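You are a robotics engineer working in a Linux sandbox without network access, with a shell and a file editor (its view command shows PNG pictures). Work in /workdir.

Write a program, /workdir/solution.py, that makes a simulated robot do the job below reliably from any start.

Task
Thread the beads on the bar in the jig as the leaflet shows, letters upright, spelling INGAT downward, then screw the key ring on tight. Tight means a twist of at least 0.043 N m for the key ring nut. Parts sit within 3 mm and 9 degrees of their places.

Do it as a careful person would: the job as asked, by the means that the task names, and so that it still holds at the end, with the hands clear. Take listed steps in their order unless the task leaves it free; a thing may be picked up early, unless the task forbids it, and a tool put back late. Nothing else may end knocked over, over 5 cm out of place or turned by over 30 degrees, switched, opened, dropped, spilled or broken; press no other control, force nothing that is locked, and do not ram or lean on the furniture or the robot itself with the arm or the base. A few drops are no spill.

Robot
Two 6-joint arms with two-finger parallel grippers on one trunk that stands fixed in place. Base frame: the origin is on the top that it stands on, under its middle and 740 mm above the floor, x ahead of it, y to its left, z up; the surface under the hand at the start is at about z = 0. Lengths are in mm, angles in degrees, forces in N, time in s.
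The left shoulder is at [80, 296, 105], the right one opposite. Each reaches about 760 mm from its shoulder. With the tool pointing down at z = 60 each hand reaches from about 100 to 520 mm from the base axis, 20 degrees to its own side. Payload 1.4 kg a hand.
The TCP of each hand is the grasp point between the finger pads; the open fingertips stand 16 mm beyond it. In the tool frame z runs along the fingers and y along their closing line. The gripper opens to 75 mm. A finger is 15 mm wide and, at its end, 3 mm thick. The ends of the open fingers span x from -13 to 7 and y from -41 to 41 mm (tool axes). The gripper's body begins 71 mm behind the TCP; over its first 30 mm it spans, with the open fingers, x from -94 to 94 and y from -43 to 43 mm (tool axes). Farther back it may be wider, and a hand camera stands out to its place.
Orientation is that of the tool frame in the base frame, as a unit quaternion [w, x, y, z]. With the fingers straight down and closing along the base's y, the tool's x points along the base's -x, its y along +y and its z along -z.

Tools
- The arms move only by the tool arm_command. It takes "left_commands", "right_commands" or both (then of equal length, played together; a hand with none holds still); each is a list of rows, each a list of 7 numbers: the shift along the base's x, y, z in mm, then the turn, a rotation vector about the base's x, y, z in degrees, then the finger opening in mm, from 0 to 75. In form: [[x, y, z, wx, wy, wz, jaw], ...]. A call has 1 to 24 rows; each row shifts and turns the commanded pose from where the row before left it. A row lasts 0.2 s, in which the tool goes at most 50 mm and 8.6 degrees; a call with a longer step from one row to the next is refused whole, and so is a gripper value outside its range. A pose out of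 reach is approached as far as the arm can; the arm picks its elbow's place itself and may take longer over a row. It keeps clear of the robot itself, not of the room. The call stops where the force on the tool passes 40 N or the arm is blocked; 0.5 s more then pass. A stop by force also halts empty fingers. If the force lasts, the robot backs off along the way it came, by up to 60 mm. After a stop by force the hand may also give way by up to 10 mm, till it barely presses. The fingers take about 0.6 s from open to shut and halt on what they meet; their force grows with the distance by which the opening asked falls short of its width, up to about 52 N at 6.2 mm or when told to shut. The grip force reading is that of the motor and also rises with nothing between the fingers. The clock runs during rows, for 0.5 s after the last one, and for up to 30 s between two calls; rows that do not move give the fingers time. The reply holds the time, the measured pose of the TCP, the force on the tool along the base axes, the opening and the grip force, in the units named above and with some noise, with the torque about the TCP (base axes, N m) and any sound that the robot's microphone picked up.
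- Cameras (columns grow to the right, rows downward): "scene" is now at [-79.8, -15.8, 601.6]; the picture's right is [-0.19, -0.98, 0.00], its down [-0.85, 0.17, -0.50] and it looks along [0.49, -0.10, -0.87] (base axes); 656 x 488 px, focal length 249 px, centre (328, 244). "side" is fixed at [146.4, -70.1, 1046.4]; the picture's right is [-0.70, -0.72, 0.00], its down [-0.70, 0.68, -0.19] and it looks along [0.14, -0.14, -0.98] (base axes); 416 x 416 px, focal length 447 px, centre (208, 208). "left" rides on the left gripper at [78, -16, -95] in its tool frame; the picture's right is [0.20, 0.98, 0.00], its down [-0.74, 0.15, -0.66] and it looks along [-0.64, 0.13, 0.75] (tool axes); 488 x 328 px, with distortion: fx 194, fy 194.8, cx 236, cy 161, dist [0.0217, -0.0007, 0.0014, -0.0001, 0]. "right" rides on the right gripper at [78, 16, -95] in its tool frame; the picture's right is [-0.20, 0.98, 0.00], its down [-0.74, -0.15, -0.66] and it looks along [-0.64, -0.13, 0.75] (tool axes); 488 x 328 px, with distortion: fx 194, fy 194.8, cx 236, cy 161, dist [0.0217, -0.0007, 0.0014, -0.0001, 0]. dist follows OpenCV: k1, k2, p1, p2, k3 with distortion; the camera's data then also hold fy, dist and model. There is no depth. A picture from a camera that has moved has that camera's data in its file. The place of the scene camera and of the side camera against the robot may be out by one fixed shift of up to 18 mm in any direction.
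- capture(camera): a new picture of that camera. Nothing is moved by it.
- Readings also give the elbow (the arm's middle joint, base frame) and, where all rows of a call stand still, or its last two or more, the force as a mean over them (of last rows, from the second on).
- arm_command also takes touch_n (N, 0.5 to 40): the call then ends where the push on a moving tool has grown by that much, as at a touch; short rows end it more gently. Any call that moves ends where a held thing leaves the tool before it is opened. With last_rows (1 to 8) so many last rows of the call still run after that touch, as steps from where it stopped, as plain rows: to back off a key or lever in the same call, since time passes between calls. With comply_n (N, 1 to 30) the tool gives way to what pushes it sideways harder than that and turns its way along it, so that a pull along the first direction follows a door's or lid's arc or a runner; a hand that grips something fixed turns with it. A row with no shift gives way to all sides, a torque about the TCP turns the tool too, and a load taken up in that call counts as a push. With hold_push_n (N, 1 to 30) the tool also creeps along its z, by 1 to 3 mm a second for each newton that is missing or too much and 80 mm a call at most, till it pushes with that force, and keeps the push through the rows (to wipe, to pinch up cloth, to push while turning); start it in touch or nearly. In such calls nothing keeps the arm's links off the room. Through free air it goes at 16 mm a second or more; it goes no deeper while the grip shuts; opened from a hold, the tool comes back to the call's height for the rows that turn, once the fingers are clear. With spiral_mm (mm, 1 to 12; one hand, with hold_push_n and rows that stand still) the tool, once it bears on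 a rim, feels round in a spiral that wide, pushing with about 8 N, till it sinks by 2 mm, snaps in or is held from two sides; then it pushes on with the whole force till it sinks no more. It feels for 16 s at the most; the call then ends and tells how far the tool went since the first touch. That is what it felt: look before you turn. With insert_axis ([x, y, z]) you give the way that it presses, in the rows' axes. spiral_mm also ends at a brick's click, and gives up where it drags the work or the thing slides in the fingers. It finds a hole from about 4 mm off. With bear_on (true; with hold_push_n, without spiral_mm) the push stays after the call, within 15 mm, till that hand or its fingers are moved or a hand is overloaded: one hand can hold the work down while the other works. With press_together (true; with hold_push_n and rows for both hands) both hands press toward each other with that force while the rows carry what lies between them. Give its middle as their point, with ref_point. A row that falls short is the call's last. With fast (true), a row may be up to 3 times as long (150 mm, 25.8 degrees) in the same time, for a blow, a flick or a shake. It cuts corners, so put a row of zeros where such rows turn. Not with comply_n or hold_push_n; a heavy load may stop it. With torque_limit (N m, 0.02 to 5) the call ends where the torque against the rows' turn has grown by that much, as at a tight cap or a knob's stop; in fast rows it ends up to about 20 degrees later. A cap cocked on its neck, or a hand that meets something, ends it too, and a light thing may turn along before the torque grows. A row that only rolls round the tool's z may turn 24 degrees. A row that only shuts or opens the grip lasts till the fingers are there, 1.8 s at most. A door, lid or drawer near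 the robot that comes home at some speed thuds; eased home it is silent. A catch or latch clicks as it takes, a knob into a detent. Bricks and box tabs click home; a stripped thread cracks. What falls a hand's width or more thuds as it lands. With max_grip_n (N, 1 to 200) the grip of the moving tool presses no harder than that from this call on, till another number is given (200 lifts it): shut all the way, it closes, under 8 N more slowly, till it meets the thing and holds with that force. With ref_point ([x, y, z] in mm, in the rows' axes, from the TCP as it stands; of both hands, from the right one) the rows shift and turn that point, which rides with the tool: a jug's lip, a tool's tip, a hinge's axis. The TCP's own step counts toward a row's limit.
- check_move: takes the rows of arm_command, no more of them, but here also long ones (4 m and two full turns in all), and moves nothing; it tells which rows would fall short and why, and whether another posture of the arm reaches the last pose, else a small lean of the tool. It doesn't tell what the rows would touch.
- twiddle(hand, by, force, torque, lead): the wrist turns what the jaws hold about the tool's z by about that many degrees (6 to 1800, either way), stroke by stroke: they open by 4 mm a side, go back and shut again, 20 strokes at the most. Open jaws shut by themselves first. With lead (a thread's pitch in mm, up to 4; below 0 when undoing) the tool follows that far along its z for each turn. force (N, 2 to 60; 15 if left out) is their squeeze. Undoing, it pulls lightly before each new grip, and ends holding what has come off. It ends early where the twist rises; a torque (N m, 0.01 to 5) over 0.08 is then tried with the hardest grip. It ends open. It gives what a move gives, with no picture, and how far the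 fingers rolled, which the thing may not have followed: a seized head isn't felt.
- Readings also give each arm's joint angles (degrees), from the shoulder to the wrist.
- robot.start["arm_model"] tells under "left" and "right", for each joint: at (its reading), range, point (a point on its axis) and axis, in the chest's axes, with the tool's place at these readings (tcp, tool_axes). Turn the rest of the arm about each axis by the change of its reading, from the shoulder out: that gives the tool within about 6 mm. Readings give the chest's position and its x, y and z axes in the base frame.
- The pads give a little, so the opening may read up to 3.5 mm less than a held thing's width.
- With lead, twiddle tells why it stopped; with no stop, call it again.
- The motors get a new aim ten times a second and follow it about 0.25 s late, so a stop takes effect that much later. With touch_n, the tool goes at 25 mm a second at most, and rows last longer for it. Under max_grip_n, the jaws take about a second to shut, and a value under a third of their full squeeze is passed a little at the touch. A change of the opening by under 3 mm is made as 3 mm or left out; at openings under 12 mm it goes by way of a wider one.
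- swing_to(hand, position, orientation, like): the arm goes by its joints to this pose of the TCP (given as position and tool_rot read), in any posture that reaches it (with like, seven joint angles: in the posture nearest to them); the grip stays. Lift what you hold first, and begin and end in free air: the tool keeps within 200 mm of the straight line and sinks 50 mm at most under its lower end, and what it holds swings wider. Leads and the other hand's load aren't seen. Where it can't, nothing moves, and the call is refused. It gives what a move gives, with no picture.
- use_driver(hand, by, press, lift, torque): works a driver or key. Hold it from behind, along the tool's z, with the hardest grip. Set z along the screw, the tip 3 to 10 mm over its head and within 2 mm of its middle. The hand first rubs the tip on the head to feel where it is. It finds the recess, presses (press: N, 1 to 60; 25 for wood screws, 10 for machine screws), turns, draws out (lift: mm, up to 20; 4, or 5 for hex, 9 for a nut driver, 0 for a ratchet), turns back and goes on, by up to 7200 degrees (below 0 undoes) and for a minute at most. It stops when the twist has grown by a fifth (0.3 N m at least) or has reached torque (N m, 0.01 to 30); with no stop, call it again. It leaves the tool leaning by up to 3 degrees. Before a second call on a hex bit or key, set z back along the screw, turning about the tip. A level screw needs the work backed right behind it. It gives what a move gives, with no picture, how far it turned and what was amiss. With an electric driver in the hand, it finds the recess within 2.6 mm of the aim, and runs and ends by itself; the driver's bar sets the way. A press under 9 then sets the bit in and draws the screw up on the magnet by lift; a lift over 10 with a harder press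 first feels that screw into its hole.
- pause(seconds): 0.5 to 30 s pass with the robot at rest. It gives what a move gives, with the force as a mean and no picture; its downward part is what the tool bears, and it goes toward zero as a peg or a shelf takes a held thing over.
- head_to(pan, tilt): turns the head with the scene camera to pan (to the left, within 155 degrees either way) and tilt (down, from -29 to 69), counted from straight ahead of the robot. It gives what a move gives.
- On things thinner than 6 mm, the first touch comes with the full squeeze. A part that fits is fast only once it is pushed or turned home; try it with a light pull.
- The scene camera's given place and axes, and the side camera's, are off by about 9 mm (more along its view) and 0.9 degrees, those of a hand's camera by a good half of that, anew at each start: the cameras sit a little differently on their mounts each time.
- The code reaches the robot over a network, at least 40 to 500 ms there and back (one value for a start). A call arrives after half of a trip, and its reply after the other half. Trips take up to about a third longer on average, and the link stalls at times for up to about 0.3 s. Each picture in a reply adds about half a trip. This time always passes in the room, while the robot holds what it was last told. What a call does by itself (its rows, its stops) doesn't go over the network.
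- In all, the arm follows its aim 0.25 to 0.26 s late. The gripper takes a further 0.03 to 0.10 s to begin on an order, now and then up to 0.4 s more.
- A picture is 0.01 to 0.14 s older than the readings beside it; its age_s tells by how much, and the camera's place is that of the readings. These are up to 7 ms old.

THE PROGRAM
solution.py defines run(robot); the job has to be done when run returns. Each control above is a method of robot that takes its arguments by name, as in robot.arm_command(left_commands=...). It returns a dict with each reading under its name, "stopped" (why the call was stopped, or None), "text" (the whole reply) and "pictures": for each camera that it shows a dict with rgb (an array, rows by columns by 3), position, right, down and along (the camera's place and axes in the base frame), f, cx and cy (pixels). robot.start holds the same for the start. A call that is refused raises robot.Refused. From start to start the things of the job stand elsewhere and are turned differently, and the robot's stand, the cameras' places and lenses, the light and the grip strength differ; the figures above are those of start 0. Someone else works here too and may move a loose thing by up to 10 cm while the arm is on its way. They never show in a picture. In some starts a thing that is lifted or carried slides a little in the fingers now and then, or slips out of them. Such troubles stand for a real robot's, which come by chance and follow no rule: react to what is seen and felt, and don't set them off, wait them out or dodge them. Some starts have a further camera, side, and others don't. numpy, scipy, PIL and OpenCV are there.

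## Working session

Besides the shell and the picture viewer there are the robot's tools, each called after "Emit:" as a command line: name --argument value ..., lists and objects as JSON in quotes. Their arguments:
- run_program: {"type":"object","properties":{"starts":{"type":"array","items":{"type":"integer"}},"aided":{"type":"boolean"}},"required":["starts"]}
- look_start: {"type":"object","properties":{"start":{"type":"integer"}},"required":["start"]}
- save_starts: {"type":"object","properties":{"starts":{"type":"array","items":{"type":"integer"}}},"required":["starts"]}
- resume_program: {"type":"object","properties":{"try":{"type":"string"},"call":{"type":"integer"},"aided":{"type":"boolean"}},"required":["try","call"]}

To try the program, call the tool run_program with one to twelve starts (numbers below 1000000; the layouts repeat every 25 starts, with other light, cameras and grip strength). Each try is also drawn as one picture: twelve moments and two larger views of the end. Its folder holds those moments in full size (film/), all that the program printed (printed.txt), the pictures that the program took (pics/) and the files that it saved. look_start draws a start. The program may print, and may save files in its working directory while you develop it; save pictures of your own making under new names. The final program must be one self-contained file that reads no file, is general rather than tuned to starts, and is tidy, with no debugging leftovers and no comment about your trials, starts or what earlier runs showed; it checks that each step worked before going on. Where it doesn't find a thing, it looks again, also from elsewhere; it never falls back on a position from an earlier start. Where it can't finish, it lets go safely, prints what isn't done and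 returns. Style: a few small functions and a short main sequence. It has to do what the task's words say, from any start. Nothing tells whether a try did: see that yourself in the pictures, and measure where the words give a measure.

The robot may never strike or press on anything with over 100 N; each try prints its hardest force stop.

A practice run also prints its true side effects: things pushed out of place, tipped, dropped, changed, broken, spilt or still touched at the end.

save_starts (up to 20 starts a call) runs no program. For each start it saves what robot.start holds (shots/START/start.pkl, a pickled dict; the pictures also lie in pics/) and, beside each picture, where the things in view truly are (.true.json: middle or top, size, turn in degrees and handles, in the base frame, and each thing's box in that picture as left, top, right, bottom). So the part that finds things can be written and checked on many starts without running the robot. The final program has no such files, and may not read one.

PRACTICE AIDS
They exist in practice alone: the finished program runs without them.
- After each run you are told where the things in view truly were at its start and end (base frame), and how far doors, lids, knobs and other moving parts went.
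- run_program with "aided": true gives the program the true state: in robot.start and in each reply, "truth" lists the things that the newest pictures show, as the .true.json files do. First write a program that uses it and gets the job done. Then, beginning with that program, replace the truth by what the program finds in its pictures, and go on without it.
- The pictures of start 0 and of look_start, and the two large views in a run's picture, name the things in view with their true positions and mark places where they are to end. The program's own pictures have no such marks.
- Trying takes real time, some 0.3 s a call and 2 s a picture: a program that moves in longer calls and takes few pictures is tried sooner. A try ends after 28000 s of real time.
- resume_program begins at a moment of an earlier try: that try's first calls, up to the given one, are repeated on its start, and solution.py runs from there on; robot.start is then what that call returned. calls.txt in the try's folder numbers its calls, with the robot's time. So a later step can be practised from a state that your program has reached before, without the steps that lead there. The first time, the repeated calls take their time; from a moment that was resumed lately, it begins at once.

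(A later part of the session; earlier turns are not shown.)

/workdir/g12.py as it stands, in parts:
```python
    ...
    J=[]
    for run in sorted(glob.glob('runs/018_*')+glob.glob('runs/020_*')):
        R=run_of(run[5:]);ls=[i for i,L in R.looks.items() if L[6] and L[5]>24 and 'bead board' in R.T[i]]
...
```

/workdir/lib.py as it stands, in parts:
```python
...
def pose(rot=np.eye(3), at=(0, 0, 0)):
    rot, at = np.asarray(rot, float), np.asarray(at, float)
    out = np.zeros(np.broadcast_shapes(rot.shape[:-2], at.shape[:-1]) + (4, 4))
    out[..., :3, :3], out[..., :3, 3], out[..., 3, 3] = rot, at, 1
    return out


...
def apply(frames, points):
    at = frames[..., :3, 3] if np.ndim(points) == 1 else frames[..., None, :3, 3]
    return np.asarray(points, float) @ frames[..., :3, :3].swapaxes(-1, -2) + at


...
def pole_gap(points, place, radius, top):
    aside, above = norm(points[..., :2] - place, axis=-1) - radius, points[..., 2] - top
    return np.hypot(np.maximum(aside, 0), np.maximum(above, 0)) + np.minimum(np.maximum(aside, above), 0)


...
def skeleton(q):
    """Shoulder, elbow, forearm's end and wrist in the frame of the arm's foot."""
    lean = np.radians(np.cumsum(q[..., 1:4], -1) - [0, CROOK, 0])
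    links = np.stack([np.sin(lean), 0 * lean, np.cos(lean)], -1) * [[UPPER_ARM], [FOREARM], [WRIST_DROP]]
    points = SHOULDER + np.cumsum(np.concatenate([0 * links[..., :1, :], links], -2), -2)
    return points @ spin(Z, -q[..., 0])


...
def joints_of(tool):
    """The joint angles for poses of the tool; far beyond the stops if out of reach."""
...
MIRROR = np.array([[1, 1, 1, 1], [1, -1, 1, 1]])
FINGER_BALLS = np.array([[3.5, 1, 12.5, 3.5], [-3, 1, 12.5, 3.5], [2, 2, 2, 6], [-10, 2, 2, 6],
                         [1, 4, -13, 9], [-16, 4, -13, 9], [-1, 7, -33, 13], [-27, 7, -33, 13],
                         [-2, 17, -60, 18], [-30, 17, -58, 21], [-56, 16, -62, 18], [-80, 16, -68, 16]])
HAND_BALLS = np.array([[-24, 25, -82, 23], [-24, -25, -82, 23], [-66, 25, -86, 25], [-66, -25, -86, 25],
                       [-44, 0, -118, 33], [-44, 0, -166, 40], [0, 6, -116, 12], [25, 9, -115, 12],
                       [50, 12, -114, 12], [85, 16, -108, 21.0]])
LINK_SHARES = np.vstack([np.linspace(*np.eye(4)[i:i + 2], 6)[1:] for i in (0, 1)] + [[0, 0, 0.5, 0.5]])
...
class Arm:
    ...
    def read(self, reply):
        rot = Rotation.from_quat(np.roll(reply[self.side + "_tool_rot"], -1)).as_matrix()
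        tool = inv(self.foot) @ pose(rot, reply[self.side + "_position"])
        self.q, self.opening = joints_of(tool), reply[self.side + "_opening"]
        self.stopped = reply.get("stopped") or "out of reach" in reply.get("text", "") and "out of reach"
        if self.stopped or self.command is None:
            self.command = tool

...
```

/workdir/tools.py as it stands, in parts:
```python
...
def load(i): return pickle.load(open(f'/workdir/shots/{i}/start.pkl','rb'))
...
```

View /workdir/tmp/m.png

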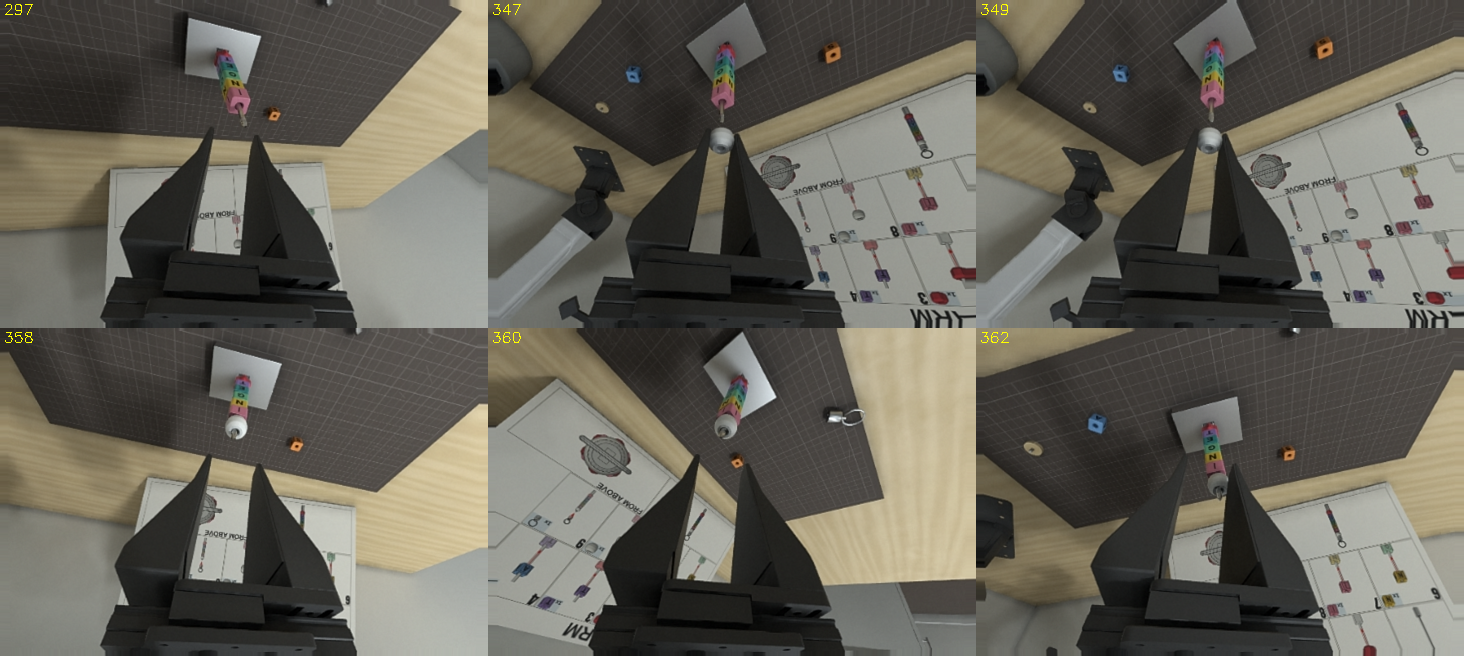

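```bash
cd /workdir && export OMP_NUM_THREADS=1 OPENBLAS_NUM_THREADS=1; cat tools.py | head -60; python3 - <<'E'
from an import *
import glob,re
for d in sorted(glob.glob('runs/*')):
    try: log,notes=pickle.load(open(d+'/log.pkl','rb'))
    except Exception as e: continue
    for i,(n,k,r) in enumerate(log):
        t=r.get('text','') if isinstance(r,dict) else ''
        if 'would meet' in t and n=='arm_command':
            side='left' if 'left_commands' in k else 'right'
            l=[x for x in t.split('\n') if 'would meet' in x][0]
            print(d[5:],i,side,r.get(side+'_joint angles'),r[side+'_position'],l[-90:])
E
```

```text
import pickle, json, numpy as np, cv2, glob
def load(i): return pickle.load(open(f'/workdir/shots/{i}/start.pkl','rb'))
def truth(i):
    d={}
    for f in glob.glob(f'/workdir/shots/{i}/pics/*.true.json'):
        for t in json.load(open(f))['things']: d[t['name']]=t
    return d
def save(name,rgb): cv2.imwrite(f'/workdir/tmp/{name}.png',np.ascontiguousarray(rgb[...,::-1]))
def up(im,k): return cv2.resize(im,None,fx=k,fy=k,interpolation=cv2.INTER_CUBIC)
def rd(p): return cv2.imread(p)[...,::-1].copy()
def montage(ims,cols,name,labels=None):
    h=max(i.shape[0] for i in ims); w=max(i.shape[1] for i in ims)
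    rows=(len(ims)+cols-1)//cols
    out=np.zeros((rows*h,cols*w,3),np.uint8)
    for k,i in enumerate(ims):
        y,x=k//cols*h,k%cols*w
        out[y:y+i.shape[0],x:x+i.shape[1]]=i
        if labels: cv2.putText(out,str(labels[k]),(x+3,y+14),0,0.5,(255,255,0),1)
    save(name,out)
class Replay:
    """Feeds a logged run's replies back to a program."""
    class Refused(Exception): pass
    def __init__(s,run):
        s.dir=f'/workdir/runs/{run}'; s.log,s.notes=pickle.load(open(s.dir+'/log.pkl','rb')); s.start=s.log[0][2]; s.i=0
        fs=sorted((f for f in glob.glob(s.dir+'/pics/*.png') if not f.split('/')[-1].startswith('000')),key=lambda f:int(f.split('/')[-1].split('_')[0]))
        s.files=dict(zip([i for i,l in enumerate(s.log) if i and l[2].get('pictures')][::-1],fs[::-1]))
    def pic(s,i):
        r=s.log[i][2];(c,p),=r['pictures'].items()
        return dict(p,rgb=rd(s.files[i]))
    def __getattr__(s,n):
        def f(**k):
            s.i+=1;m,_,r=s.log[s.i];assert m==n,(m,n,s.i)
            if r.get('pictures'): r=dict(r,pictures={list(r['pictures'])[0]:s.pic(s.i)})
            return r
        return f
018_start6 37 right [26.1, -29.9, 0.0, 135.7, 61.0, 94.2, 8.4] [200.1, -237.8, 81.1] m can: row 5 (row 5: the arm would meet the robot's body; short by 5.0 mm and 2.0 degrees)
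018_start6 39 right [25.8, -29.9, 0.0, 136.0, 61.0, 93.8, 7.4] [199.3, -238.9, 79.8] m can: row 1 (row 1: the arm would meet the robot's body; short by 7.0 mm and 2.0 degrees)
018_start6 41 right [25.8, -30.0, 0.0, 136.0, 61.0, 93.9, 7.4] [199.1, -238.9, 79.9] m can: row 1 (row 1: the arm would meet the robot's body; short by 5.0 mm and 2.0 degrees)
019_start10 458 right [83.2, 33.0, 0.0, 74.6, 61.2, 87.9, 107.0] [68.0, 176.8, 77.9] can: row 16 (row 16: the arm would meet the robot's body; short by 3.0 mm and 2.0 degrees)
019_start10 464 right [81.3, 30.4, 0.0, 85.8, 36.1, 69.1, -13.4] [81.6, 172.6, 52.4] m can: row 4 (row 4: the arm would meet the robot's body; short by 4.0 mm and 2.0 degrees)
019_start10 466 right [81.4, 30.3, 0.0, 85.9, 36.0, 69.1, -13.5] [81.5, 172.5, 52.4] m can: row 3 (row 3: the arm would meet the robot's body; short by 3.0 mm and 2.0 degrees)
019_start10 482 left [111.8, -48.0, 0.0, 142.8, 67.1, 102.3, 26.4] [34.2, 191.5, 80.2] an: row 22 (row 22: the arm would meet the robot's body; short by 11.0 mm and 1.0 degrees)
019_start10 488 right [66.1, 9.1, 0.0, 74.8, 65.4, 76.9, -10.5] [187.8, 62.6, 225.0] rm can: row 21 (row 21: the arm would meet the other arm; short by 3.0 mm and 0.0 degrees)
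019_start10 489 right [66.2, 9.1, 0.0, 74.8, 65.2, 76.7, -10.8] [187.6, 63.7, 225.5] arm can: row 1 (row 1: the arm would meet the other arm; short by 24.0 mm and 3.0 degrees)
019_start10 491 right [66.2, 9.1, 0.0, 74.8, 65.2, 76.7, -10.8] [187.5, 63.8, 225.3] arm can: row 1 (row 1: the arm would meet the other arm; short by 15.0 mm and 2.0 degrees)
019_start10 493 right [66.2, 9.1, 0.0, 74.8, 65.2, 76.7, -10.8] [187.4, 63.8, 225.2] arm can: row 1 (row 1: the arm would meet the other arm; short by 10.0 mm and 3.0 degrees)
019_start10 495 right [66.2, 9.1, 0.0, 74.9, 65.2, 76.7, -10.8] [187.3, 63.8, 225.0] arm can: row 1 (row 1: the arm would meet the other arm; short by 18.0 mm and 2.0 degrees)
019_start10 497 right [66.2, 9.1, 0.0, 75.2, 65.1, 76.5, -11.0] [186.9, 63.3, 223.3]  arm can: row 1 (row 1: the arm would meet the other arm; short by 8.0 mm and 4.0 degrees)
019_start10 499 right [66.2, 9.1, 0.0, 75.2, 65.1, 76.5, -11.0] [186.8, 63.4, 223.2] arm can: row 1 (row 1: the arm would meet the other arm; short by 14.0 mm and 4.0 degrees)
019_start10 501 right [66.2, 9.1, 0.0, 75.2, 65.1, 76.5, -11.0] [186.7, 63.4, 223.0]  arm can: row 1 (row 1: the arm would meet the other arm; short by 8.0 mm and 6.0 degrees)
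019_start10 513 right [104.0, -37.1, 0.0, 132.4, 74.7, 94.4, -16.0] [57.5, -187.1, 109.9] m can: row 7 (row 7: the arm would meet the robot's body; short by 8.0 mm and 2.0 degrees)
019_start10 515 right [115.2, -7.9, 0.0, 131.0, 78.0, 98.1, -13.5] [49.6, -198.9, 77.1] m can: row 8 (row 8: the arm would meet the robot's body; short by 4.0 mm and 5.0 degrees)
019_start10 517 right [115.1, -7.9, 0.0, 131.0, 78.1, 98.1, -13.5] [49.6, -198.9, 77.1] m can: row 1 (row 1: the arm would meet the robot's body; short by 3.0 mm and 3.0 degrees)
019_start10 519 right [115.1, -7.9, 0.0, 131.0, 78.1, 98.1, -13.5] [49.6, -198.9, 77.2] m can: row 1 (row 1: the arm would meet the robot's body; short by 7.0 mm and 3.0 degrees)
019_start10 521 right [115.1, -7.9, 0.0, 131.0, 78.1, 98.1, -13.5] [49.6, -198.9, 77.2] m can: row 1 (row 1: the arm would meet the robot's body; short by 3.0 mm and 5.0 degrees)
019_start10 523 right [115.1, -7.9, 0.0, 131.0, 78.1, 98.1, -13.5] [49.6, -198.9, 77.2] m can: row 1 (row 1: the arm would meet the robot's body; short by 4.0 mm and 6.0 degrees)
019_start10 525 right [114.9, -7.8, 0.0, 131.0, 78.1, 98.1, -13.2] [49.9, -198.9, 77.2] m can: row 1 (row 1: the arm would meet the robot's body; short by 1.0 mm and 3.0 degrees)
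019_start10 526 right [114.8, -7.8, 0.0, 131.0, 78.1, 98.1, -13.1] [49.9, -198.9, 77.2] m can: row 1 (row 1: the arm would meet the robot's body; short by 1.0 mm and 3.0 degrees)
019_start10 528 right [114.8, -7.8, 0.0, 131.0, 78.1, 98.1, -13.1] [49.9, -198.9, 77.3] m can: row 1 (row 1: the arm would meet the robot's body; short by 3.0 mm and 6.0 degrees)
019_start10 529 right [114.8, -7.8, 0.0, 130.9, 78.1, 98.1, -13.0] [49.9, -198.9, 77.3] m can: row 1 (row 1: the arm would meet the robot's body; short by 3.0 mm and 6.0 degrees)
019_start10 530 right [114.8, -7.8, 0.0, 130.9, 78.1, 98.1, -13.0] [49.9, -198.9, 77.3] m can: row 1 (row 1: the arm would meet the robot's body; short by 3.0 mm and 6.0 degrees)
019_start10 531 right [114.8, -7.8, 0.0, 130.9, 78.1, 98.1, -13.0] [49.9, -198.9, 77.4] m can: row 1 (row 1: the arm would meet the robot's body; short by 3.0 mm and 6.0 degrees)
019_start10 532 right [114.8, -7.8, 0.0, 130.9, 78.1, 98.1, -13.0] [49.9, -198.9, 77.4] m can: row 1 (row 1: the arm would meet the robot's body; short by 3.0 mm and 6.0 degrees)
019_start10 533 right [114.8, -7.8, 0.0, 130.9, 78.1, 98.1, -12.9] [49.9, -198.9, 77.4] m can: row 1 (row 1: the arm would meet the robot's body; short by 3.0 mm and 6.0 degrees)
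019_start10 534 right [114.8, -7.8, 0.0, 130.9, 78.1, 98.1, -12.9] [49.9, -198.9, 77.4] m can: row 1 (row 1: the arm would meet the robot's body; short by 3.0 mm and 6.0 degrees)
019_start10 535 right [114.8, -7.8, 0.0, 130.9, 78.1, 98.1, -12.9] [49.9, -198.9, 77.4] m can: row 1 (row 1: the arm would meet the robot's body; short by 3.0 mm and 6.0 degrees)
019_start10 536 right [114.8, -7.8, 0.0, 130.9, 78.1, 98.1, -12.9] [49.9, -199.0, 77.4] m can: row 1 (row 1: the arm would meet the robot's body; short by 3.0 mm and 6.0 degrees)
019_start10 537 right [114.8, -7.8, 0.0, 130.9, 78.1, 98.1, -12.9] [49.9, -199.0, 77.4] m can: row 1 (row 1: the arm would meet the robot's body; short by 3.0 mm and 6.0 degrees)
019_start10 538 right [114.8, -7.8, 0.0, 130.9, 78.1, 98.1, -12.9] [49.9, -199.0, 77.4] m can: row 1 (row 1: the arm would meet the robot's body; short by 3.0 mm and 6.0 degrees)
019_start10 539 right [114.8, -7.8, 0.0, 130.9, 78.1, 98.1, -12.9] [49.9, -199.0, 77.4] m can: row 1 (row 1: the arm would meet the robot's body; short by 3.0 mm and 6.0 degrees)
019_start10 543 right [114.4, -12.9, 0.0, 126.6, 86.5, 99.4, -4.4] [51.9, -208.8, 111.1] m can: row 4 (row 4: the arm would meet the robot's body; short by 3.0 mm and 4.0 degrees)
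019_start10 545 right [114.5, -12.9, 0.0, 126.7, 86.4, 99.6, -3.8] [51.8, -208.8, 111.0] m can: row 1 (row 1: the arm would meet the robot's body; short by 6.0 mm and 5.0 degrees)
019_start10 547 right [84.8, -11.2, 0.0, 131.6, 79.3, 89.2, 14.9] [54.4, -210.0, 79.9] can: row 19 (row 19: the arm would meet the robot's body; short by 2.0 mm and 3.0 degrees)
019_start10 548 right [84.8, -11.2, 0.0, 131.7, 79.3, 89.1, 14.9] [54.1, -210.3, 79.8] m can: row 1 (row 1: the arm would meet the robot's body; short by 1.0 mm and 3.0 degrees)
019_start10 550 right [84.8, -11.2, 0.0, 131.7, 79.3, 89.1, 14.9] [54.1, -210.4, 79.8] m can: row 1 (row 1: the arm would meet the robot's body; short by 4.0 mm and 5.0 degrees)
019_start10 551 right [84.8, -11.2, 0.0, 131.7, 79.3, 89.1, 14.9] [54.1, -210.4, 79.8] m can: row 1 (row 1: the arm would meet the robot's body; short by 4.0 mm and 5.0 degrees)
019_start10 552 right [84.8, -11.2, 0.0, 131.7, 79.3, 89.1, 14.9] [54.1, -210.5, 79.7] m can: row 1 (row 1: the arm would meet the robot's body; short by 4.0 mm and 5.0 degrees)
019_start10 553 right [84.8, -11.2, 0.0, 131.7, 79.3, 89.1, 14.9] [54.1, -210.5, 79.7] m can: row 1 (row 1: the arm would meet the robot's body; short by 4.0 mm and 5.0 degrees)
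019_start10 554 right [84.8, -11.2, 0.0, 131.7, 79.3, 89.1, 14.9] [54.2, -210.2, 79.9] m can: row 1 (row 1: the arm would meet the robot's body; short by 4.0 mm and 5.0 degrees)
019_start10 555 right [84.7, -11.2, 0.0, 131.7, 79.3, 89.1, 14.9] [54.2, -210.2, 79.8] m can: row 1 (row 1: the arm would meet the robot's body; short by 4.0 mm and 5.0 degrees)
019_start10 556 right [84.7, -11.2, 0.0, 131.8, 79.3, 89.1, 14.9] [54.2, -210.3, 79.8] m can: row 1 (row 1: the arm would meet the robot's body; short by 5.0 mm and 5.0 degrees)
019_start10 557 right [84.7, -11.2, 0.0, 131.8, 79.3, 89.1, 14.9] [54.1, -210.3, 79.8] m can: row 1 (row 1: the arm would meet the robot's body; short by 5.0 mm and 5.0 degrees)
019_start10 558 right [84.7, -11.2, 0.0, 131.8, 79.3, 89.1, 14.9] [54.1, -210.4, 79.7] m can: row 1 (row 1: the arm would meet the robot's body; short by 4.0 mm and 5.0 degrees)
019_start10 559 right [84.7, -11.2, 0.0, 131.8, 79.3, 89.1, 14.9] [54.1, -210.4, 79.7] m can: row 1 (row 1: the arm would meet the robot's body; short by 4.0 mm and 5.0 degrees)
019_start10 560 right [84.7, -11.2, 0.0, 131.8, 79.3, 89.1, 14.9] [54.1, -210.5, 79.7] m can: row 1 (row 1: the arm would meet the robot's body; short by 5.0 mm and 5.0 degrees)
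019_start10 561 right [84.7, -11.2, 0.0, 131.8, 79.3, 89.1, 14.9] [54.1, -210.5, 79.7] m can: row 1 (row 1: the arm would meet the robot's body; short by 4.0 mm and 5.0 degrees)
019_start10 565 right [89.2, -16.5, 0.0, 127.6, 86.1, 92.1, 23.4] [49.7, -214.3, 108.0] m can: row 6 (row 6: the arm would meet the robot's body; short by 4.0 mm and 2.0 degrees)
019_start10 567 right [89.5, -16.6, 0.0, 127.7, 86.1, 92.1, 23.8] [49.2, -214.5, 107.7] m can: row 1 (row 1: the arm would meet the robot's body; short by 4.0 mm and 5.0 degrees)
019_start10 569 right [96.7, -22.4, 0.0, 132.5, 79.9, 92.0, 5.9] [51.1, -215.1, 92.4] m can: row 9 (row 9: the arm would meet the robot's body; short by 2.0 mm and 3.0 degrees)
019_start10 570 right [96.7, -22.4, 0.0, 132.5, 79.9, 92.0, 5.8] [51.2, -215.1, 92.4] m can: row 1 (row 1: the arm would meet the robot's body; short by 2.0 mm and 3.0 degrees)
019_start10 574 right [114.4, -37.5, 0.0, 138.1, 78.6, 103.2, 18.7] [51.9, -223.5, 88.6] can: row 12 (row 12: the arm would meet the robot's body; short by 4.0 mm and 2.0 degrees)
019_start10 590 right [76.9, 24.6, 0.0, 99.3, 25.9, 51.2, -48.6] [86.8, 160.2, 49.9] an: row 17 (row 17: the arm would meet the robot's body; short by 11.0 mm and 2.0 degrees)
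019_start10 592 right [64.7, 22.3, 0.0, 93.1, 33.1, 57.2, -41.2] [196.6, 143.2, 85.6]  arm can: row 6 (row 6: the arm would meet the other arm; short by 7.0 mm and 1.0 degrees)
019_start10 593 right [64.7, 22.0, 0.0, 93.1, 33.5, 57.3, -40.8] [196.1, 141.4, 87.4] arm can: row 1 (row 1: the arm would meet the other arm; short by 19.0 mm and 4.0 degrees)
019_start10 594 left [39.8, -3.7, 0.0, 62.0, 81.3, 90.0, -0.5] [292.5, 106.7, 336.6] arm can: row 1 (row 1: the arm would meet the other arm; short by 20.0 mm and 3.0 degrees)
019_start10 595 left [39.8, -3.6, 0.0, 62.0, 81.3, 90.0, -0.5] [292.6, 106.7, 336.6] arm can: row 1 (row 1: the arm would meet the other arm; short by 17.0 mm and 2.0 degrees)
019_start10 600 right [78.8, 32.3, 0.0, 80.2, 41.1, 66.6, -19.9] [101.9, 178.0, 63.6] m can: row 9 (row 9: the arm would meet the robot's body; short by 3.0 mm and 0.0 degrees)
019_start10 602 right [78.8, 32.6, 0.0, 79.5, 41.6, 66.8, -19.5] [101.9, 178.4, 64.1] m can: row 1 (row 1: the arm would meet the robot's body; short by 3.0 mm and 2.0 degrees)
019_start10 607 left [117.2, -24.5, 0.0, 134.4, 70.7, 96.0, -19.6] [34.9, 181.0, 80.8]  can: row 7 (row 7: the arm would meet the robot's body; short by 11.0 mm and 6.0 degrees)
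019_start10 609 left [117.2, -24.5, 0.0, 134.4, 70.6, 96.0, -19.7] [34.9, 180.9, 80.7] m can: row 1 (row 1: the arm would meet the robot's body; short by 4.0 mm and 3.0 degrees)
019_start10 611 left [117.9, -39.4, 0.0, 145.2, 61.0, 89.8, -42.9] [26.0, 173.0, 58.5] can: row 13 (row 13: the arm would meet the robot's body; short by 4.0 mm and 2.0 degrees)
019_start10 613 left [117.8, -39.4, 0.0, 145.3, 60.9, 89.8, -42.9] [26.0, 173.0, 58.4] m can: row 1 (row 1: the arm would meet the robot's body; short by 6.0 mm and 3.0 degrees)
019_start10 614 left [117.8, -39.4, 0.0, 145.3, 60.9, 89.8, -42.9] [26.0, 173.0, 58.4] m can: row 1 (row 1: the arm would meet the robot's body; short by 7.0 mm and 3.0 degrees)
019_start10 615 left [117.8, -39.4, 0.0, 145.3, 60.9, 89.8, -42.9] [26.0, 173.0, 58.3] m can: row 1 (row 1: the arm would meet the robot's body; short by 7.0 mm and 3.0 degrees)
019_start10 616 left [117.8, -39.4, 0.0, 145.3, 60.9, 89.8, -42.9] [26.0, 173.0, 58.3] m can: row 1 (row 1: the arm would meet the robot's body; short by 6.0 mm and 3.0 degrees)
019_start10 617 left [117.8, -39.4, 0.0, 145.3, 60.9, 89.8, -42.9] [26.0, 172.9, 58.2] m can: row 1 (row 1: the arm would meet the robot's body; short by 8.0 mm and 3.0 degrees)
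019_start10 618 left [117.8, -39.4, 0.0, 145.3, 60.9, 89.8, -42.9] [26.0, 172.9, 58.2] m can: row 1 (row 1: the arm would meet the robot's body; short by 7.0 mm and 3.0 degrees)
019_start10 619 left [117.8, -39.4, 0.0, 145.3, 60.8, 89.8, -42.9] [26.0, 172.9, 58.1] m can: row 1 (row 1: the arm would meet the robot's body; short by 6.0 mm and 3.0 degrees)
019_start10 620 left [117.8, -39.4, 0.0, 145.3, 60.8, 89.8, -42.9] [26.0, 172.9, 58.1] m can: row 1 (row 1: the arm would meet the robot's body; short by 7.0 mm and 3.0 degrees)
019_start10 621 left [117.8, -39.4, 0.0, 145.4, 60.8, 89.8, -42.9] [26.0, 172.9, 58.0] m can: row 1 (row 1: the arm would meet the robot's body; short by 7.0 mm and 3.0 degrees)
< truncated lines 111-120 >
... 150 right [7.1, -32.9, 0.0, 133.7, 57.8, 80.5, -9.4] [231.3, -258.2, 101.4] an: row 19 (row 19: the arm would meet the robot's body; short by 14.0 mm and 5.0 degrees)
020_start100 151 right [7.1, -32.9, 0.0, 133.7, 57.8, 80.6, -9.1] [231.2, -258.1, 101.3]  can: row 1 (row 1: the arm would meet the robot's body; short by 12.0 mm and 5.0 degrees)
020_start100 152 right [7.1, -32.9, 0.0, 133.7, 57.8, 80.6, -9.1] [231.1, -258.2, 101.2]  can: row 1 (row 1: the arm would meet the robot's body; short by 16.0 mm and 5.0 degrees)
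020_start100 153 right [7.1, -32.9, 0.0, 133.7, 57.8, 80.6, -9.1] [231.1, -258.2, 101.1] m can: row 1 (row 1: the arm would meet the robot's body; short by 8.0 mm and 6.0 degrees)
020_start100 154 right [7.1, -32.9, 0.0, 133.8, 57.8, 80.6, -9.1] [231.0, -258.2, 101.0] m can: row 1 (row 1: the arm would meet the robot's body; short by 7.0 mm and 6.0 degrees)
020_start100 155 right [7.1, -32.9, 0.0, 133.8, 57.8, 80.6, -9.1] [231.0, -258.2, 100.9] m can: row 1 (row 1: the arm would meet the robot's body; short by 9.0 mm and 4.0 degrees)
020_start100 156 right [7.1, -32.9, 0.0, 133.8, 57.8, 80.6, -9.1] [231.1, -258.2, 100.7]  can: row 1 (row 1: the arm would meet the robot's body; short by 10.0 mm and 5.0 degrees)
020_start100 157 right [7.1, -32.9, 0.0, 133.8, 57.8, 80.6, -9.1] [231.0, -258.2, 100.6]  can: row 1 (row 1: the arm would meet the robot's body; short by 16.0 mm and 5.0 degrees)
020_start100 158 right [7.1, -32.9, 0.0, 133.8, 57.8, 80.6, -9.1] [231.0, -258.2, 100.5] m can: row 1 (row 1: the arm would meet the robot's body; short by 5.0 mm and 3.0 degrees)
020_start100 159 right [7.1, -32.9, 0.0, 133.9, 57.8, 80.6, -9.1] [230.9, -258.3, 100.4]  can: row 1 (row 1: the arm would meet the robot's body; short by 16.0 mm and 5.0 degrees)
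020_start100 160 right [7.0, -32.6, 0.0, 133.9, 57.8, 80.6, -9.0] [230.6, -258.3, 99.6] m can: row 1 (row 1: the arm would meet the robot's body; short by 6.0 mm and 3.0 degrees)
020_start100 161 right [7.0, -32.6, 0.0, 133.9, 57.8, 80.6, -9.0] [230.6, -258.4, 99.5] m can: row 1 (row 1: the arm would meet the robot's body; short by 8.0 mm and 6.0 degrees)
020_start100 162 right [7.0, -32.6, 0.0, 133.9, 57.8, 80.6, -9.0] [230.5, -258.4, 99.4]  can: row 1 (row 1: the arm would meet the robot's body; short by 15.0 mm and 5.0 degrees)
020_start100 163 right [7.0, -32.6, 0.0, 133.9, 57.8, 80.6, -9.0] [230.5, -258.4, 99.3]  can: row 1 (row 1: the arm would meet the robot's body; short by 10.0 mm and 4.0 degrees)
020_start100 164 right [7.0, -32.6, 0.0, 133.9, 57.8, 80.6, -9.0] [230.4, -258.5, 99.3]  can: row 1 (row 1: the arm would meet the robot's body; short by 15.0 mm and 5.0 degrees)
020_start100 165 right [7.0, -32.6, 0.0, 134.0, 57.8, 80.6, -9.0] [230.4, -258.5, 99.2] m can: row 1 (row 1: the arm would meet the robot's body; short by 7.0 mm and 5.0 degrees)
020_start100 168 right [13.9, -19.3, 0.0, 132.2, 65.9, 85.7, -16.1] [200.1, -264.9, 72.6] m can: row 3 (row 3: the arm would meet the robot's body; short by 4.0 mm and 1.0 degrees)
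020_start103 192 left [73.1, 54.1, 0.0, 33.8, 77.6, 93.0, 34.1] [191.2, -184.9, 85.8] rm can: row 21 (row 21: the arm would meet the other arm; short by 9.0 mm and 0.0 degrees)
020_start103 193 left [73.1, 54.2, 0.0, 33.1, 77.5, 93.1, 34.5] [191.8, -187.0, 88.4]  arm can: row 1 (row 1: the arm would meet the other arm; short by 4.0 mm and 2.0 degrees)
020_start103 194 left [73.1, 54.2, 0.0, 33.0, 77.6, 93.1, 34.5] [191.6, -187.2, 88.4]  arm can: row 1 (row 1: the arm would meet the other arm; short by 3.0 mm and 4.0 degrees)
020_start103 199 left [75.7, 48.2, 0.0, 48.6, 63.4, 92.3, 16.8] [180.1, -194.6, 70.8]  arm can: row 3 (row 3: the arm would meet the other arm; short by 7.0 mm and 0.0 degrees)
020_start103 201 left [75.7, 48.2, 0.0, 48.7, 63.4, 92.3, 16.8] [180.0, -194.6, 70.8] arm can: row 1 (row 1: the arm would meet the other arm; short by 10.0 mm and 1.0 degrees)
020_start103 204 left [75.7, 48.1, 0.0, 48.8, 63.4, 92.3, 16.8] [179.8, -194.3, 70.7]  arm can: row 1 (row 1: the arm would meet the other arm; short by 5.0 mm and 2.0 degrees)
020_start103 207 left [76.6, 46.4, 0.0, 48.0, 65.8, 89.9, 18.1] [162.4, -191.5, 87.6]  arm can: row 7 (row 7: the arm would meet the other arm; short by 3.0 mm and 2.0 degrees)
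020_start103 209 left [76.6, 46.5, 0.0, 47.8, 65.9, 89.9, 18.1] [162.4, -191.6, 87.6]  arm can: row 1 (row 1: the arm would meet the other arm; short by 4.0 mm and 2.0 degrees)
020_start103 210 left [76.6, 46.6, 0.0, 47.8, 65.9, 89.9, 18.1] [162.5, -191.7, 87.6]  arm can: row 2 (row 2: the arm would meet the other arm; short by 4.0 mm and 2.0 degrees)
020_start103 211 left [76.6, 46.6, 0.0, 47.8, 65.9, 89.9, 18.1] [162.5, -191.7, 87.6] arm can: row 1 (row 1: the arm would meet the other arm; short by 10.0 mm and 4.0 degrees)
020_start103 212 left [76.6, 46.8, 0.0, 47.6, 66.2, 89.9, 18.1] [162.9, -191.3, 86.3]  arm can: row 1 (row 1: the arm would meet the other arm; short by 4.0 mm and 5.0 degrees)
020_start103 213 left [76.6, 46.8, 0.0, 47.5, 66.3, 89.9, 18.1] [162.9, -191.2, 86.3]  arm can: row 1 (row 1: the arm would meet the other arm; short by 4.0 mm and 6.0 degrees)
020_start103 216 left [74.9, 46.8, 0.0, 49.1, 65.4, 89.1, 22.3] [172.0, -188.2, 79.5]  arm can: row 8 (row 8: the arm would meet the other arm; short by 3.0 mm and 4.0 degrees)
020_start103 219 left [70.9, 53.1, 0.0, 38.4, 73.2, 83.1, 27.7] [186.0, -188.1, 78.9]  arm can: row 4 (row 4: the arm would meet the other arm; short by 3.0 mm and 2.0 degrees)
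020_start103 224 left [76.5, 47.4, 0.0, 48.0, 62.9, 91.8, 18.3] [172.2, -201.8, 81.4]  arm can: row 3 (row 3: the arm would meet the other arm; short by 7.0 mm and 0.0 degrees)
020_start103 226 left [76.5, 47.3, 0.0, 48.2, 62.6, 91.8, 18.3] [172.3, -202.2, 81.1] arm can: row 1 (row 1: the arm would meet the other arm; short by 10.0 mm and 1.0 degrees)
020_start103 229 left [76.5, 47.3, 0.0, 48.3, 62.9, 92.0, 18.3] [172.3, -200.7, 80.9]  arm can: row 1 (row 1: the arm would meet the other arm; short by 5.0 mm and 2.0 degrees)
020_start103 230 left [76.5, 47.3, 0.0, 48.3, 63.0, 92.0, 18.3] [172.2, -200.5, 80.9]  arm can: row 1 (row 1: the arm would meet the other arm; short by 5.0 mm and 2.0 degrees)
020_start103 233 left [76.5, 47.3, 0.0, 48.3, 63.0, 92.0, 18.3] [172.0, -200.4, 81.1]  arm can: row 1 (row 1: the arm would meet the other arm; short by 7.0 mm and 3.0 degrees)
020_start103 235 left [76.5, 47.2, 0.0, 48.4, 62.9, 92.0, 18.3] [171.9, -200.5, 81.0]  arm can: row 1 (row 1: the arm would meet the other arm; short by 4.0 mm and 2.0 degrees)
020_start103 236 left [76.5, 47.2, 0.0, 48.4, 62.9, 92.0, 18.3] [171.9, -200.4, 81.0]  arm can: row 1 (row 1: the arm would meet the other arm; short by 4.0 mm and 4.0 degrees)
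020_start103 239 left [75.5, 47.1, 0.0, 48.1, 67.3, 89.5, 19.6] [168.6, -183.5, 80.9]  arm can: row 4 (row 4: the arm would meet the other arm; short by 5.0 mm and 2.0 degrees)
020_start103 241 left [75.5, 47.1, 0.0, 48.1, 67.4, 89.6, 20.0] [168.6, -183.5, 80.9]  arm can: row 1 (row 1: the arm would meet the other arm; short by 4.0 mm and 2.0 degrees)
020_start103 242 left [71.4, 49.8, 0.0, 45.3, 70.8, 85.4, 39.0] [179.7, -182.7, 74.2]  arm can: row 6 (row 6: the arm would meet the other arm; short by 2.0 mm and 4.0 degrees)
020_start103 243 left [73.2, 52.8, 0.0, 40.4, 73.7, 84.8, 15.5] [176.4, -177.5, 69.3]  arm can: row 5 (row 5: the arm would meet the other arm; short by 1.0 mm and 4.0 degrees)
020_start103 248 left [75.8, 49.0, 0.0, 46.5, 66.4, 91.1, 16.1] [174.6, -189.9, 72.7]  arm can: row 1 (row 1: the arm would meet the other arm; short by 4.0 mm and 1.0 degrees)
020_start103 250 left [75.8, 48.9, 0.0, 46.9, 65.9, 91.2, 16.3] [174.8, -191.3, 72.0] arm can: row 1 (row 1: the arm would meet the other arm; short by 11.0 mm and 0.0 degrees)
020_start103 253 left [75.8, 48.8, 0.0, 47.1, 65.8, 91.2, 16.3] [174.5, -191.2, 71.9]  arm can: row 1 (row 1: the arm would meet the other arm; short by 4.0 mm and 2.0 degrees)
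020_start103 256 left [76.7, 46.7, 0.0, 47.4, 66.5, 91.5, 22.4] [163.1, -191.9, 87.6]  arm can: row 9 (row 9: the arm would meet the other arm; short by 2.0 mm and 4.0 degrees)
020_start103 258 left [76.8, 46.7, 0.0, 47.3, 66.6, 91.6, 22.1] [163.3, -191.7, 87.6]  arm can: row 1 (row 1: the arm would meet the other arm; short by 4.0 mm and 2.0 degrees)
020_start103 259 left [76.8, 46.8, 0.0, 47.3, 66.6, 91.6, 22.1] [163.2, -191.8, 87.6]  arm can: row 1 (row 1: the arm would meet the other arm; short by 3.0 mm and 2.0 degrees)
020_start103 260 left [76.8, 46.8, 0.0, 47.3, 66.6, 91.6, 22.1] [163.2, -191.8, 87.6]  arm can: row 1 (row 1: the arm would meet the other arm; short by 9.0 mm and 2.0 degrees)
020_start103 265 left [75.0, 46.6, 0.0, 49.6, 63.1, 87.8, 12.1] [175.8, -193.2, 80.1]  arm can: row 1 (row 1: the arm would meet the other arm; short by 5.0 mm and 0.0 degrees)
020_start103 267 left [75.0, 46.6, 0.0, 49.6, 63.1, 87.8, 12.1] [175.7, -193.3, 80.1] arm can: row 1 (row 1: the arm would meet the other arm; short by 10.0 mm and 1.0 degrees)
020_start103 271 left [76.2, 49.7, 0.0, 41.6, 69.7, 91.9, 18.2] [173.2, -194.1, 88.6]  arm can: row 3 (row 3: the arm would meet the other arm; short by 4.0 mm and 3.0 degrees)
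020_start103 276 left [77.6, 43.0, 0.0, 56.0, 58.6, 94.6, 16.6] [169.4, -192.3, 80.4]  arm can: row 1 (row 1: the arm would meet the other arm; short by 4.0 mm and 2.0 degrees)
020_start103 278 left [77.6, 43.0, 0.0, 56.0, 58.6, 94.6, 16.6] [169.4, -192.4, 80.5] arm can: row 1 (row 1: the arm would meet the other arm; short by 12.0 mm and 0.0 degrees)
020_start103 281 left [77.6, 43.0, 0.0, 55.9, 58.6, 94.6, 16.6] [169.3, -192.5, 80.3]  arm can: row 1 (row 1: the arm would meet the other arm; short by 4.0 mm and 2.0 degrees)
020_start103 282 left [77.6, 43.1, 0.0, 55.9, 58.6, 94.6, 16.6] [169.3, -192.5, 80.3]  arm can: row 1 (row 1: the arm would meet the other arm; short by 2.0 mm and 3.0 degrees)
020_start103 287 left [76.1, 43.9, 0.0, 54.3, 59.2, 90.7, 14.4] [173.6, -194.1, 81.2] arm can: row 1 (row 1: the arm would meet the other arm; short by 13.0 mm and 0.0 degrees)
020_start103 289 left [76.1, 43.9, 0.0, 54.3, 59.2, 90.7, 14.4] [173.6, -194.2, 81.1]  arm can: row 1 (row 1: the arm would meet the other arm; short by 9.0 mm and 0.0 degrees)
020_start103 292 left [76.1, 44.5, 0.0, 53.9, 59.7, 90.7, 14.4] [173.2, -193.6, 78.1]  arm can: row 1 (row 1: the arm would meet the other arm; short by 7.0 mm and 2.0 degrees)
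020_start103 297 left [77.2, 46.1, 0.0, 52.4, 61.1, 92.3, 14.7] [167.7, -193.5, 70.9]  arm can: row 3 (row 3: the arm would meet the other arm; short by 4.0 mm and 0.0 degrees)
020_start103 299 left [77.2, 46.0, 0.0, 52.8, 60.5, 92.3, 14.7] [167.8, -194.9, 70.2] arm can: row 1 (row 1: the arm would meet the other arm; short by 12.0 mm and 1.0 degrees)
020_start103 302 left [77.2, 45.9, 0.0, 53.0, 60.3, 92.2, 14.7] [167.5, -195.1, 70.1]  arm can: row 1 (row 1: the arm would meet the other arm; short by 4.0 mm and 2.0 degrees)
020_start103 303 left [77.2, 45.9, 0.0, 53.0, 60.3, 92.2, 14.9] [167.3, -195.2, 70.1]  arm can: row 1 (row 1: the arm would meet the other arm; short by 1.0 mm and 3.0 degrees)
020_start103 304 left [77.2, 45.9, 0.0, 53.1, 60.2, 92.2, 15.2] [167.2, -195.3, 70.1]  arm can: row 1 (row 1: the arm would meet the other arm; short by 2.0 mm and 3.0 degrees)
020_start103 305 left [77.2, 45.9, 0.0, 53.1, 60.2, 92.2, 15.2] [167.1, -195.4, 70.1]  arm can: row 1 (row 1: the arm would meet the other arm; short by 2.0 mm and 4.0 degrees)
020_start103 308 left [78.7, 45.1, 0.0, 50.2, 63.7, 93.8, 19.0] [156.1, -194.8, 88.7]  arm can: row 5 (row 5: the arm would meet the other arm; short by 3.0 mm and 2.0 degrees)
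020_start103 311 left [71.3, 55.6, 0.0, 32.6, 79.6, 84.8, 44.1] [177.1, -188.3, 83.7] rm can: row 11 (row 11: the arm would meet the other arm; short by 3.0 mm and 4.0 degrees)
020_start103 316 left [75.6, 50.6, 0.0, 43.8, 68.2, 91.9, 19.2] [177.1, -191.7, 71.3] arm can: row 1 (row 1: the arm would meet the other arm; short by 11.0 mm and 1.0 degrees)
020_start103 318 left [75.6, 50.6, 0.0, 43.8, 68.2, 91.9, 19.2] [176.9, -191.7, 71.3] arm can: row 1 (row 1: the arm would meet the other arm; short by 10.0 mm and 1.0 degrees)
020_start103 326 left [77.5, 46.3, 0.0, 49.0, 62.3, 92.3, 16.7] [165.5, -202.4, 85.7] arm can: row 6 (row 6: the arm would meet the other arm; short by 18.0 mm and 2.0 degrees)
020_start103 328 left [77.5, 46.3, 0.0, 49.1, 62.1, 92.3, 16.7] [165.7, -202.8, 85.5] arm can: row 1 (row 1: the arm would meet the other arm; short by 11.0 mm and 1.0 degrees)
020_start103 331 left [77.5, 46.3, 0.0, 49.2, 62.0, 92.3, 16.8] [165.3, -202.9, 85.4]  arm can: row 1 (row 1: the arm would meet the other arm; short by 5.0 mm and 2.0 degrees)
020_start103 332 left [77.5, 46.3, 0.0, 49.2, 62.0, 92.3, 16.8] [165.3, -202.9, 85.4]  arm can: row 1 (row 1: the arm would meet the other arm; short by 5.0 mm and 1.0 degrees)
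020_start103 333 left [77.5, 46.3, 0.0, 49.2, 62.0, 92.4, 17.3] [165.4, -202.8, 85.2]  arm can: row 1 (row 1: the arm would meet the other arm; short by 4.0 mm and 4.0 degrees)
020_start103 334 left [77.5, 46.3, 0.0, 49.2, 62.0, 92.4, 17.4] [165.3, -202.8, 85.2]  arm can: row 1 (row 1: the arm would meet the other arm; short by 4.0 mm and 4.0 degrees)
020_start103 337 left [75.0, 46.8, 0.0, 49.4, 66.9, 89.7, 23.2] [170.2, -181.7, 77.6]  arm can: row 6 (row 6: the arm would meet the other arm; short by 3.0 mm and 4.0 degrees)
020_start103 339 left [75.0, 46.8, 0.0, 49.3, 66.9, 89.8, 22.9] [170.3, -181.6, 77.8]  arm can: row 1 (row 1: the arm would meet the other arm; short by 3.0 mm and 2.0 degrees)
020_start103 341 left [75.1, 46.8, 0.0, 49.3, 66.9, 89.8, 22.9] [170.2, -181.7, 77.8]  arm can: row 1 (row 1: the arm would meet the other arm; short by 4.0 mm and 2.0 degrees)
027_start101 303 left [37.8, -31.2, 0.0, 143.7, 38.2, 88.2, -0.5] [224.4, 166.3, 61.4] can: row 15 (row 15: the arm would meet the robot's body; short by 2.0 mm and 4.0 degrees)
027_start101 397 left [79.4, 23.8, 0.0, 98.8, 20.0, 55.8, -35.6] [76.6, -179.3, 64.3] m can: row 6 (row 6: the arm would meet the robot's body; short by 4.0 mm and 2.0 degrees)
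027_start101 412 left [79.9, 21.2, 0.0, 102.0, 14.6, 57.0, -30.2] [72.4, -182.1, 74.7] can: row 13 (row 13: the arm would meet the robot's body; short by 3.0 mm and 1.0 degrees)
027_start101 425 left [79.9, 23.3, 0.0, 97.8, 20.1, 58.6, -42.8] [84.8, -188.0, 71.3] can: row 22 (row 22: the arm would meet the robot's body; short by 4.0 mm and 1.0 degrees)
027_start101 432 left [78.8, 23.5, 0.0, 101.2, 21.4, 45.5, -52.3] [59.2, -168.6, 62.1] can: row 19 (row 19: the arm would meet the robot's body; short by 5.0 mm and 1.0 degrees)
027_start101 443 left [80.5, 18.7, 0.0, 105.1, 13.4, 60.0, -20.9] [68.5, -170.3, 74.8] m can: row 6 (row 6: the arm would meet the robot's body; short by 7.0 mm and 1.0 degrees)
```

```bash
cd /workdir && export OMP_NUM_THREADS=1 OPENBLAS_NUM_THREADS=1; cat > sc.py <<'E'
from an import *
import glob
seen=[];ok=[]
def parts(side,r):
    foot=pose(at=(60,300 if side=='left' else -300,0))
    rot=Rotation.from_quat(np.roll(r[side+'_tool_rot'],-1)).as_matrix();T=inv(foot)@pose(rot,r[side+'_position']);q=joints_of(T)
    jaw=r[side+'_opening']
    fingers=np.repeat(FINGER_BALLS+[0,jaw/2,0,0],2,0)*np.tile(MIRROR,(len(FINGER_BALLS),1))
    hand=np.vstack([fingers,HAND_BALLS*MIRROR[int(side=='left')]]);c=apply(T,hand[:,:3]);rad=hand[:,3]
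    sk=skeleton(q);bones=LINK_SHARES@sk
    own=(pole_gap(c,np.zeros(2),0,130)-rad);wr=pole_gap(bones[-3:],np.zeros(2),0,130)-45
    ua=np.linspace(sk[0],sk[1],12);u=(cdist(c,ua).min(1)-rad)
    cc=np.vstack([c,bones])+foot[:3,3];rr=np.r_[rad,[45]*len(bones)]
    post=(pole_gap(cc,np.zeros(2),0,700)-rr);oth=pole_gap(cc,foot[:2,3]*[1,-1],0,130)-rr
    return q,np.array([own.min(),own.argmin(),wr.min(),u.min(),u.argmin(),post.min(),post.argmin(),oth.min(),oth.argmin()])
for d in sorted(glob.glob('runs/*')):
    try: log,notes=pickle.load(open(d+'/log.pkl','rb'))
    except Exception as e: continue
    for i,(n,k,r) in enumerate(log):
        if n!='arm_command': continue
        t=r.get('text','');side='left' if 'left_commands' in k else 'right'
        if "robot's body" in t:
            q,g=parts(side,r)
            if all(abs(q-s).max()>8 for s in seen): seen.append(q);print(d[5:],i,q.round(),g.round())
        elif 'would meet' not in t and d>'runs/018' and i%2: ok.append(parts(side,r)[1])
ok=np.array(ok);print(len(ok));print(np.sort(ok,0)[[0,3,10,30,100]][:,[0,2,3,5,7]])
E
python3 sc.py
```

```text
018_start6 37 [ 26. -30. 136.  61.   4.   8.] [ 47.  33. 171.  43.  33. 246.  33. 499.  18.]
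019_start10 458 [ 83.  33.  75.  61.  -2. 107.] [392.  27. 364. 241.  29.  53.  41.  93.  16.]
019_start10 464 [ 81.  30.  86.  36. -21. -13.] [327.  33. 340. 264.  33.  60.  41.  87.  22.]
019_start10 482 [-112.  -48.  143.   67.  -12.  -27.] [ 42.  33. 132.  44.  33. 123.  23. 428.  23.]
019_start10 513 [104. -37. 132.  75.   4. -16.] [ 55.  33. 175.  34.  33. 108.  23. 405.  23.]
019_start10 515 [115.  -8. 131.  78.   8. -13.] [ 77.  33. 194.  32.  33.  60.  43. 392.  27.]
019_start10 543 [114. -13. 127.  86.   9.  -4.] [ 75.   0. 205.  31.  33.  68.  43. 397.  23.]
019_start10 547 [ 85. -11. 132.  79.  -1.  15.] [ 75.   1. 190.  51.  33.  75.  43. 378.  44.]
019_start10 565 [ 89. -17. 128.  86.   2.  23.] [ 69.   1. 200.  50.   1.  77.  43. 397.  22.]
019_start10 569 [ 97. -22. 132.  80.   2.   6.] [ 69.  33. 181.  30.  33.  92.  43. 409.  23.]
019_start10 574 [115. -38. 138.  79.  13.  19.] [ 46.  33. 151.  30.  33. 138.  22. 435.  23.]
019_start10 590 [ 77.  25.  99.  26. -39. -49.] [350.  33. 306. 272.  29.  82.  41. 111.  23.]
019_start10 607 [-117.  -24.  134.   71.   -6.   20.] [ 56.  33. 176.  37.  33.  92.  22. 398.  22.]
019_start10 611 [-118.  -39.  145.   61.    0.   43.] [ 63.  33. 130.  58.  17. 122.  22. 428.  22.]
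020_start100 150 [  7. -33. 134.  58. -10.  -9.] [ 47.  33. 176.  45.  33. 260.  40. 540.  18.]
020_start100 168 [ 14. -19. 132.  66.  -4. -16.] [ 54.  33. 188.  40.  33. 261.  34. 525.  26.]
027_start101 303 [-38. -31. 144.  38.   2.   0.] [ 65.  33. 144.  46.  33. 225.  17. 441.  23.]
027_start101 397 [-79.  24.  99.  20.  34.  36.] [349.  33. 307. 276.  29.  70.  41.  99.  22.]
027_start101 432 [-79.  23. 101.  21.  44.  52.] [365.  33. 301. 275.  29.  73.  41. 108.   2.]
027_start101 443 [-80.  19. 105.  13.  30.  21.] [323.  33. 288. 278.  29.  64.  42. 110.   2.]
3585
[[ 63.1  92.   -0.6  46.8  91.3]
 [ 67.1  92.5  28.2  50.6  99.3]
 [ 84.7 119.8  30.2  55.5 107.9]
 [ 92.8 139.7  62.8  63.4 125.2]
 [126.8 180.8 108.9  83.7 224. ]]
```

```bash
cd /workdir && cat t12.py; echo ------; cat t13.py; ls shots | tr '\n' ' '
```

```text
from t13 import *
for i in sorted(map(int,os.listdir('shots'))):
    if i in(25,26) or (sys.argv[1:] and str(i) not in sys.argv[1:]): continue
    b=setup(i)
    out=[];t0=time.time()
    for k,p in enumerate(b.parts[:8]):
        b.threaded=k
        if p.pose is None: continue
        seq=''
        for step in range(5):
            for a in b.arms:
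                q0=b.arms[0].q
                if a is b.arms[1]: b.arms[0].q=np.array([0,-5,65,80,0,0.])
                P=best_plan(b,a,p);b.arms[0].q=q0
                if P.ease>0: break
            else: seq+='FAIL';break
            if P.threads: seq+=f'T{P.ease:.0f}';break
            seq+=f"{'M' if a is b.arms[0] else 'H'}{'p' if abs(P.jaw-p.width-PLAY)>1e-6 else ''}{P.ease:.0f} ";p.put(p.resting(P.end)[0])
        if not(seq[0]=='T' and float(seq[1:])>=2): out.append(f'{p.colour}:{seq}')
        p.pose=None
    print(i,out,round(time.time()-t0,1))
------
exec(open('lib.py').read())
from tools import *
import os,time,sys
np.set_printoptions(precision=1,suppress=True,linewidth=200)
def setup(i):
    class R: start=load(i)
    b=Bench(R);t=truth(i);bb=t['bead board'];B=inv(pose(spin(Z,bb['yaw']),[*bb['centre'][:2],0]))
    for a in b.arms: a.stand=B@a.foot
    for p in b.parts:
        for n,x in t.items():
            if n.startswith(p.colour if p.shape!='nut' else 'key'):
                P=B@pose(spin(Z,x['yaw'])@spin(X,x['tilt']),x['centre'])@pose(at=-12.6*Z*(p.shape=='nut'));p.put(P);p.t=x
    return b
if __name__=='__main__':
  for i,c in [(1,'green'),(5,'blue'),(16,'pink'),(22,'steel'),(8,'white'),(19,'purple'),(23,'red'),(24,'purple'),(24,'yellow')]:
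    b=setup(i);k=[p.colour for p in b.parts].index(c);p=b.parts[k]
    b.threaded=k
    for o in b.parts[:k]: o.pose=None
    print(i,c,p.pose[:3,3],'axis',p.pose[:3,2].round(2),'x',p.pose[:3,0].round(2),p.t['tilt'],'feet',[(a.side,a.stand[:2,3],norm(a.stand[:2,3]-p.pose[:2,3]).round()) for a in b.arms],'leaf',b.leaflet[:2,3])
    print('   near',[(o.colour,(o.pose[:2,3]-p.pose[:2,3])) for o in b.parts if o is not p and o.pose is not None and norm(o.pose[:2,3]-p.pose[:2,3])<70])
0 1 10 12 13 14 15 16 17 19 2 20 21 22 23 24 25 26 3 36 4 5 6 7 8 9 
```

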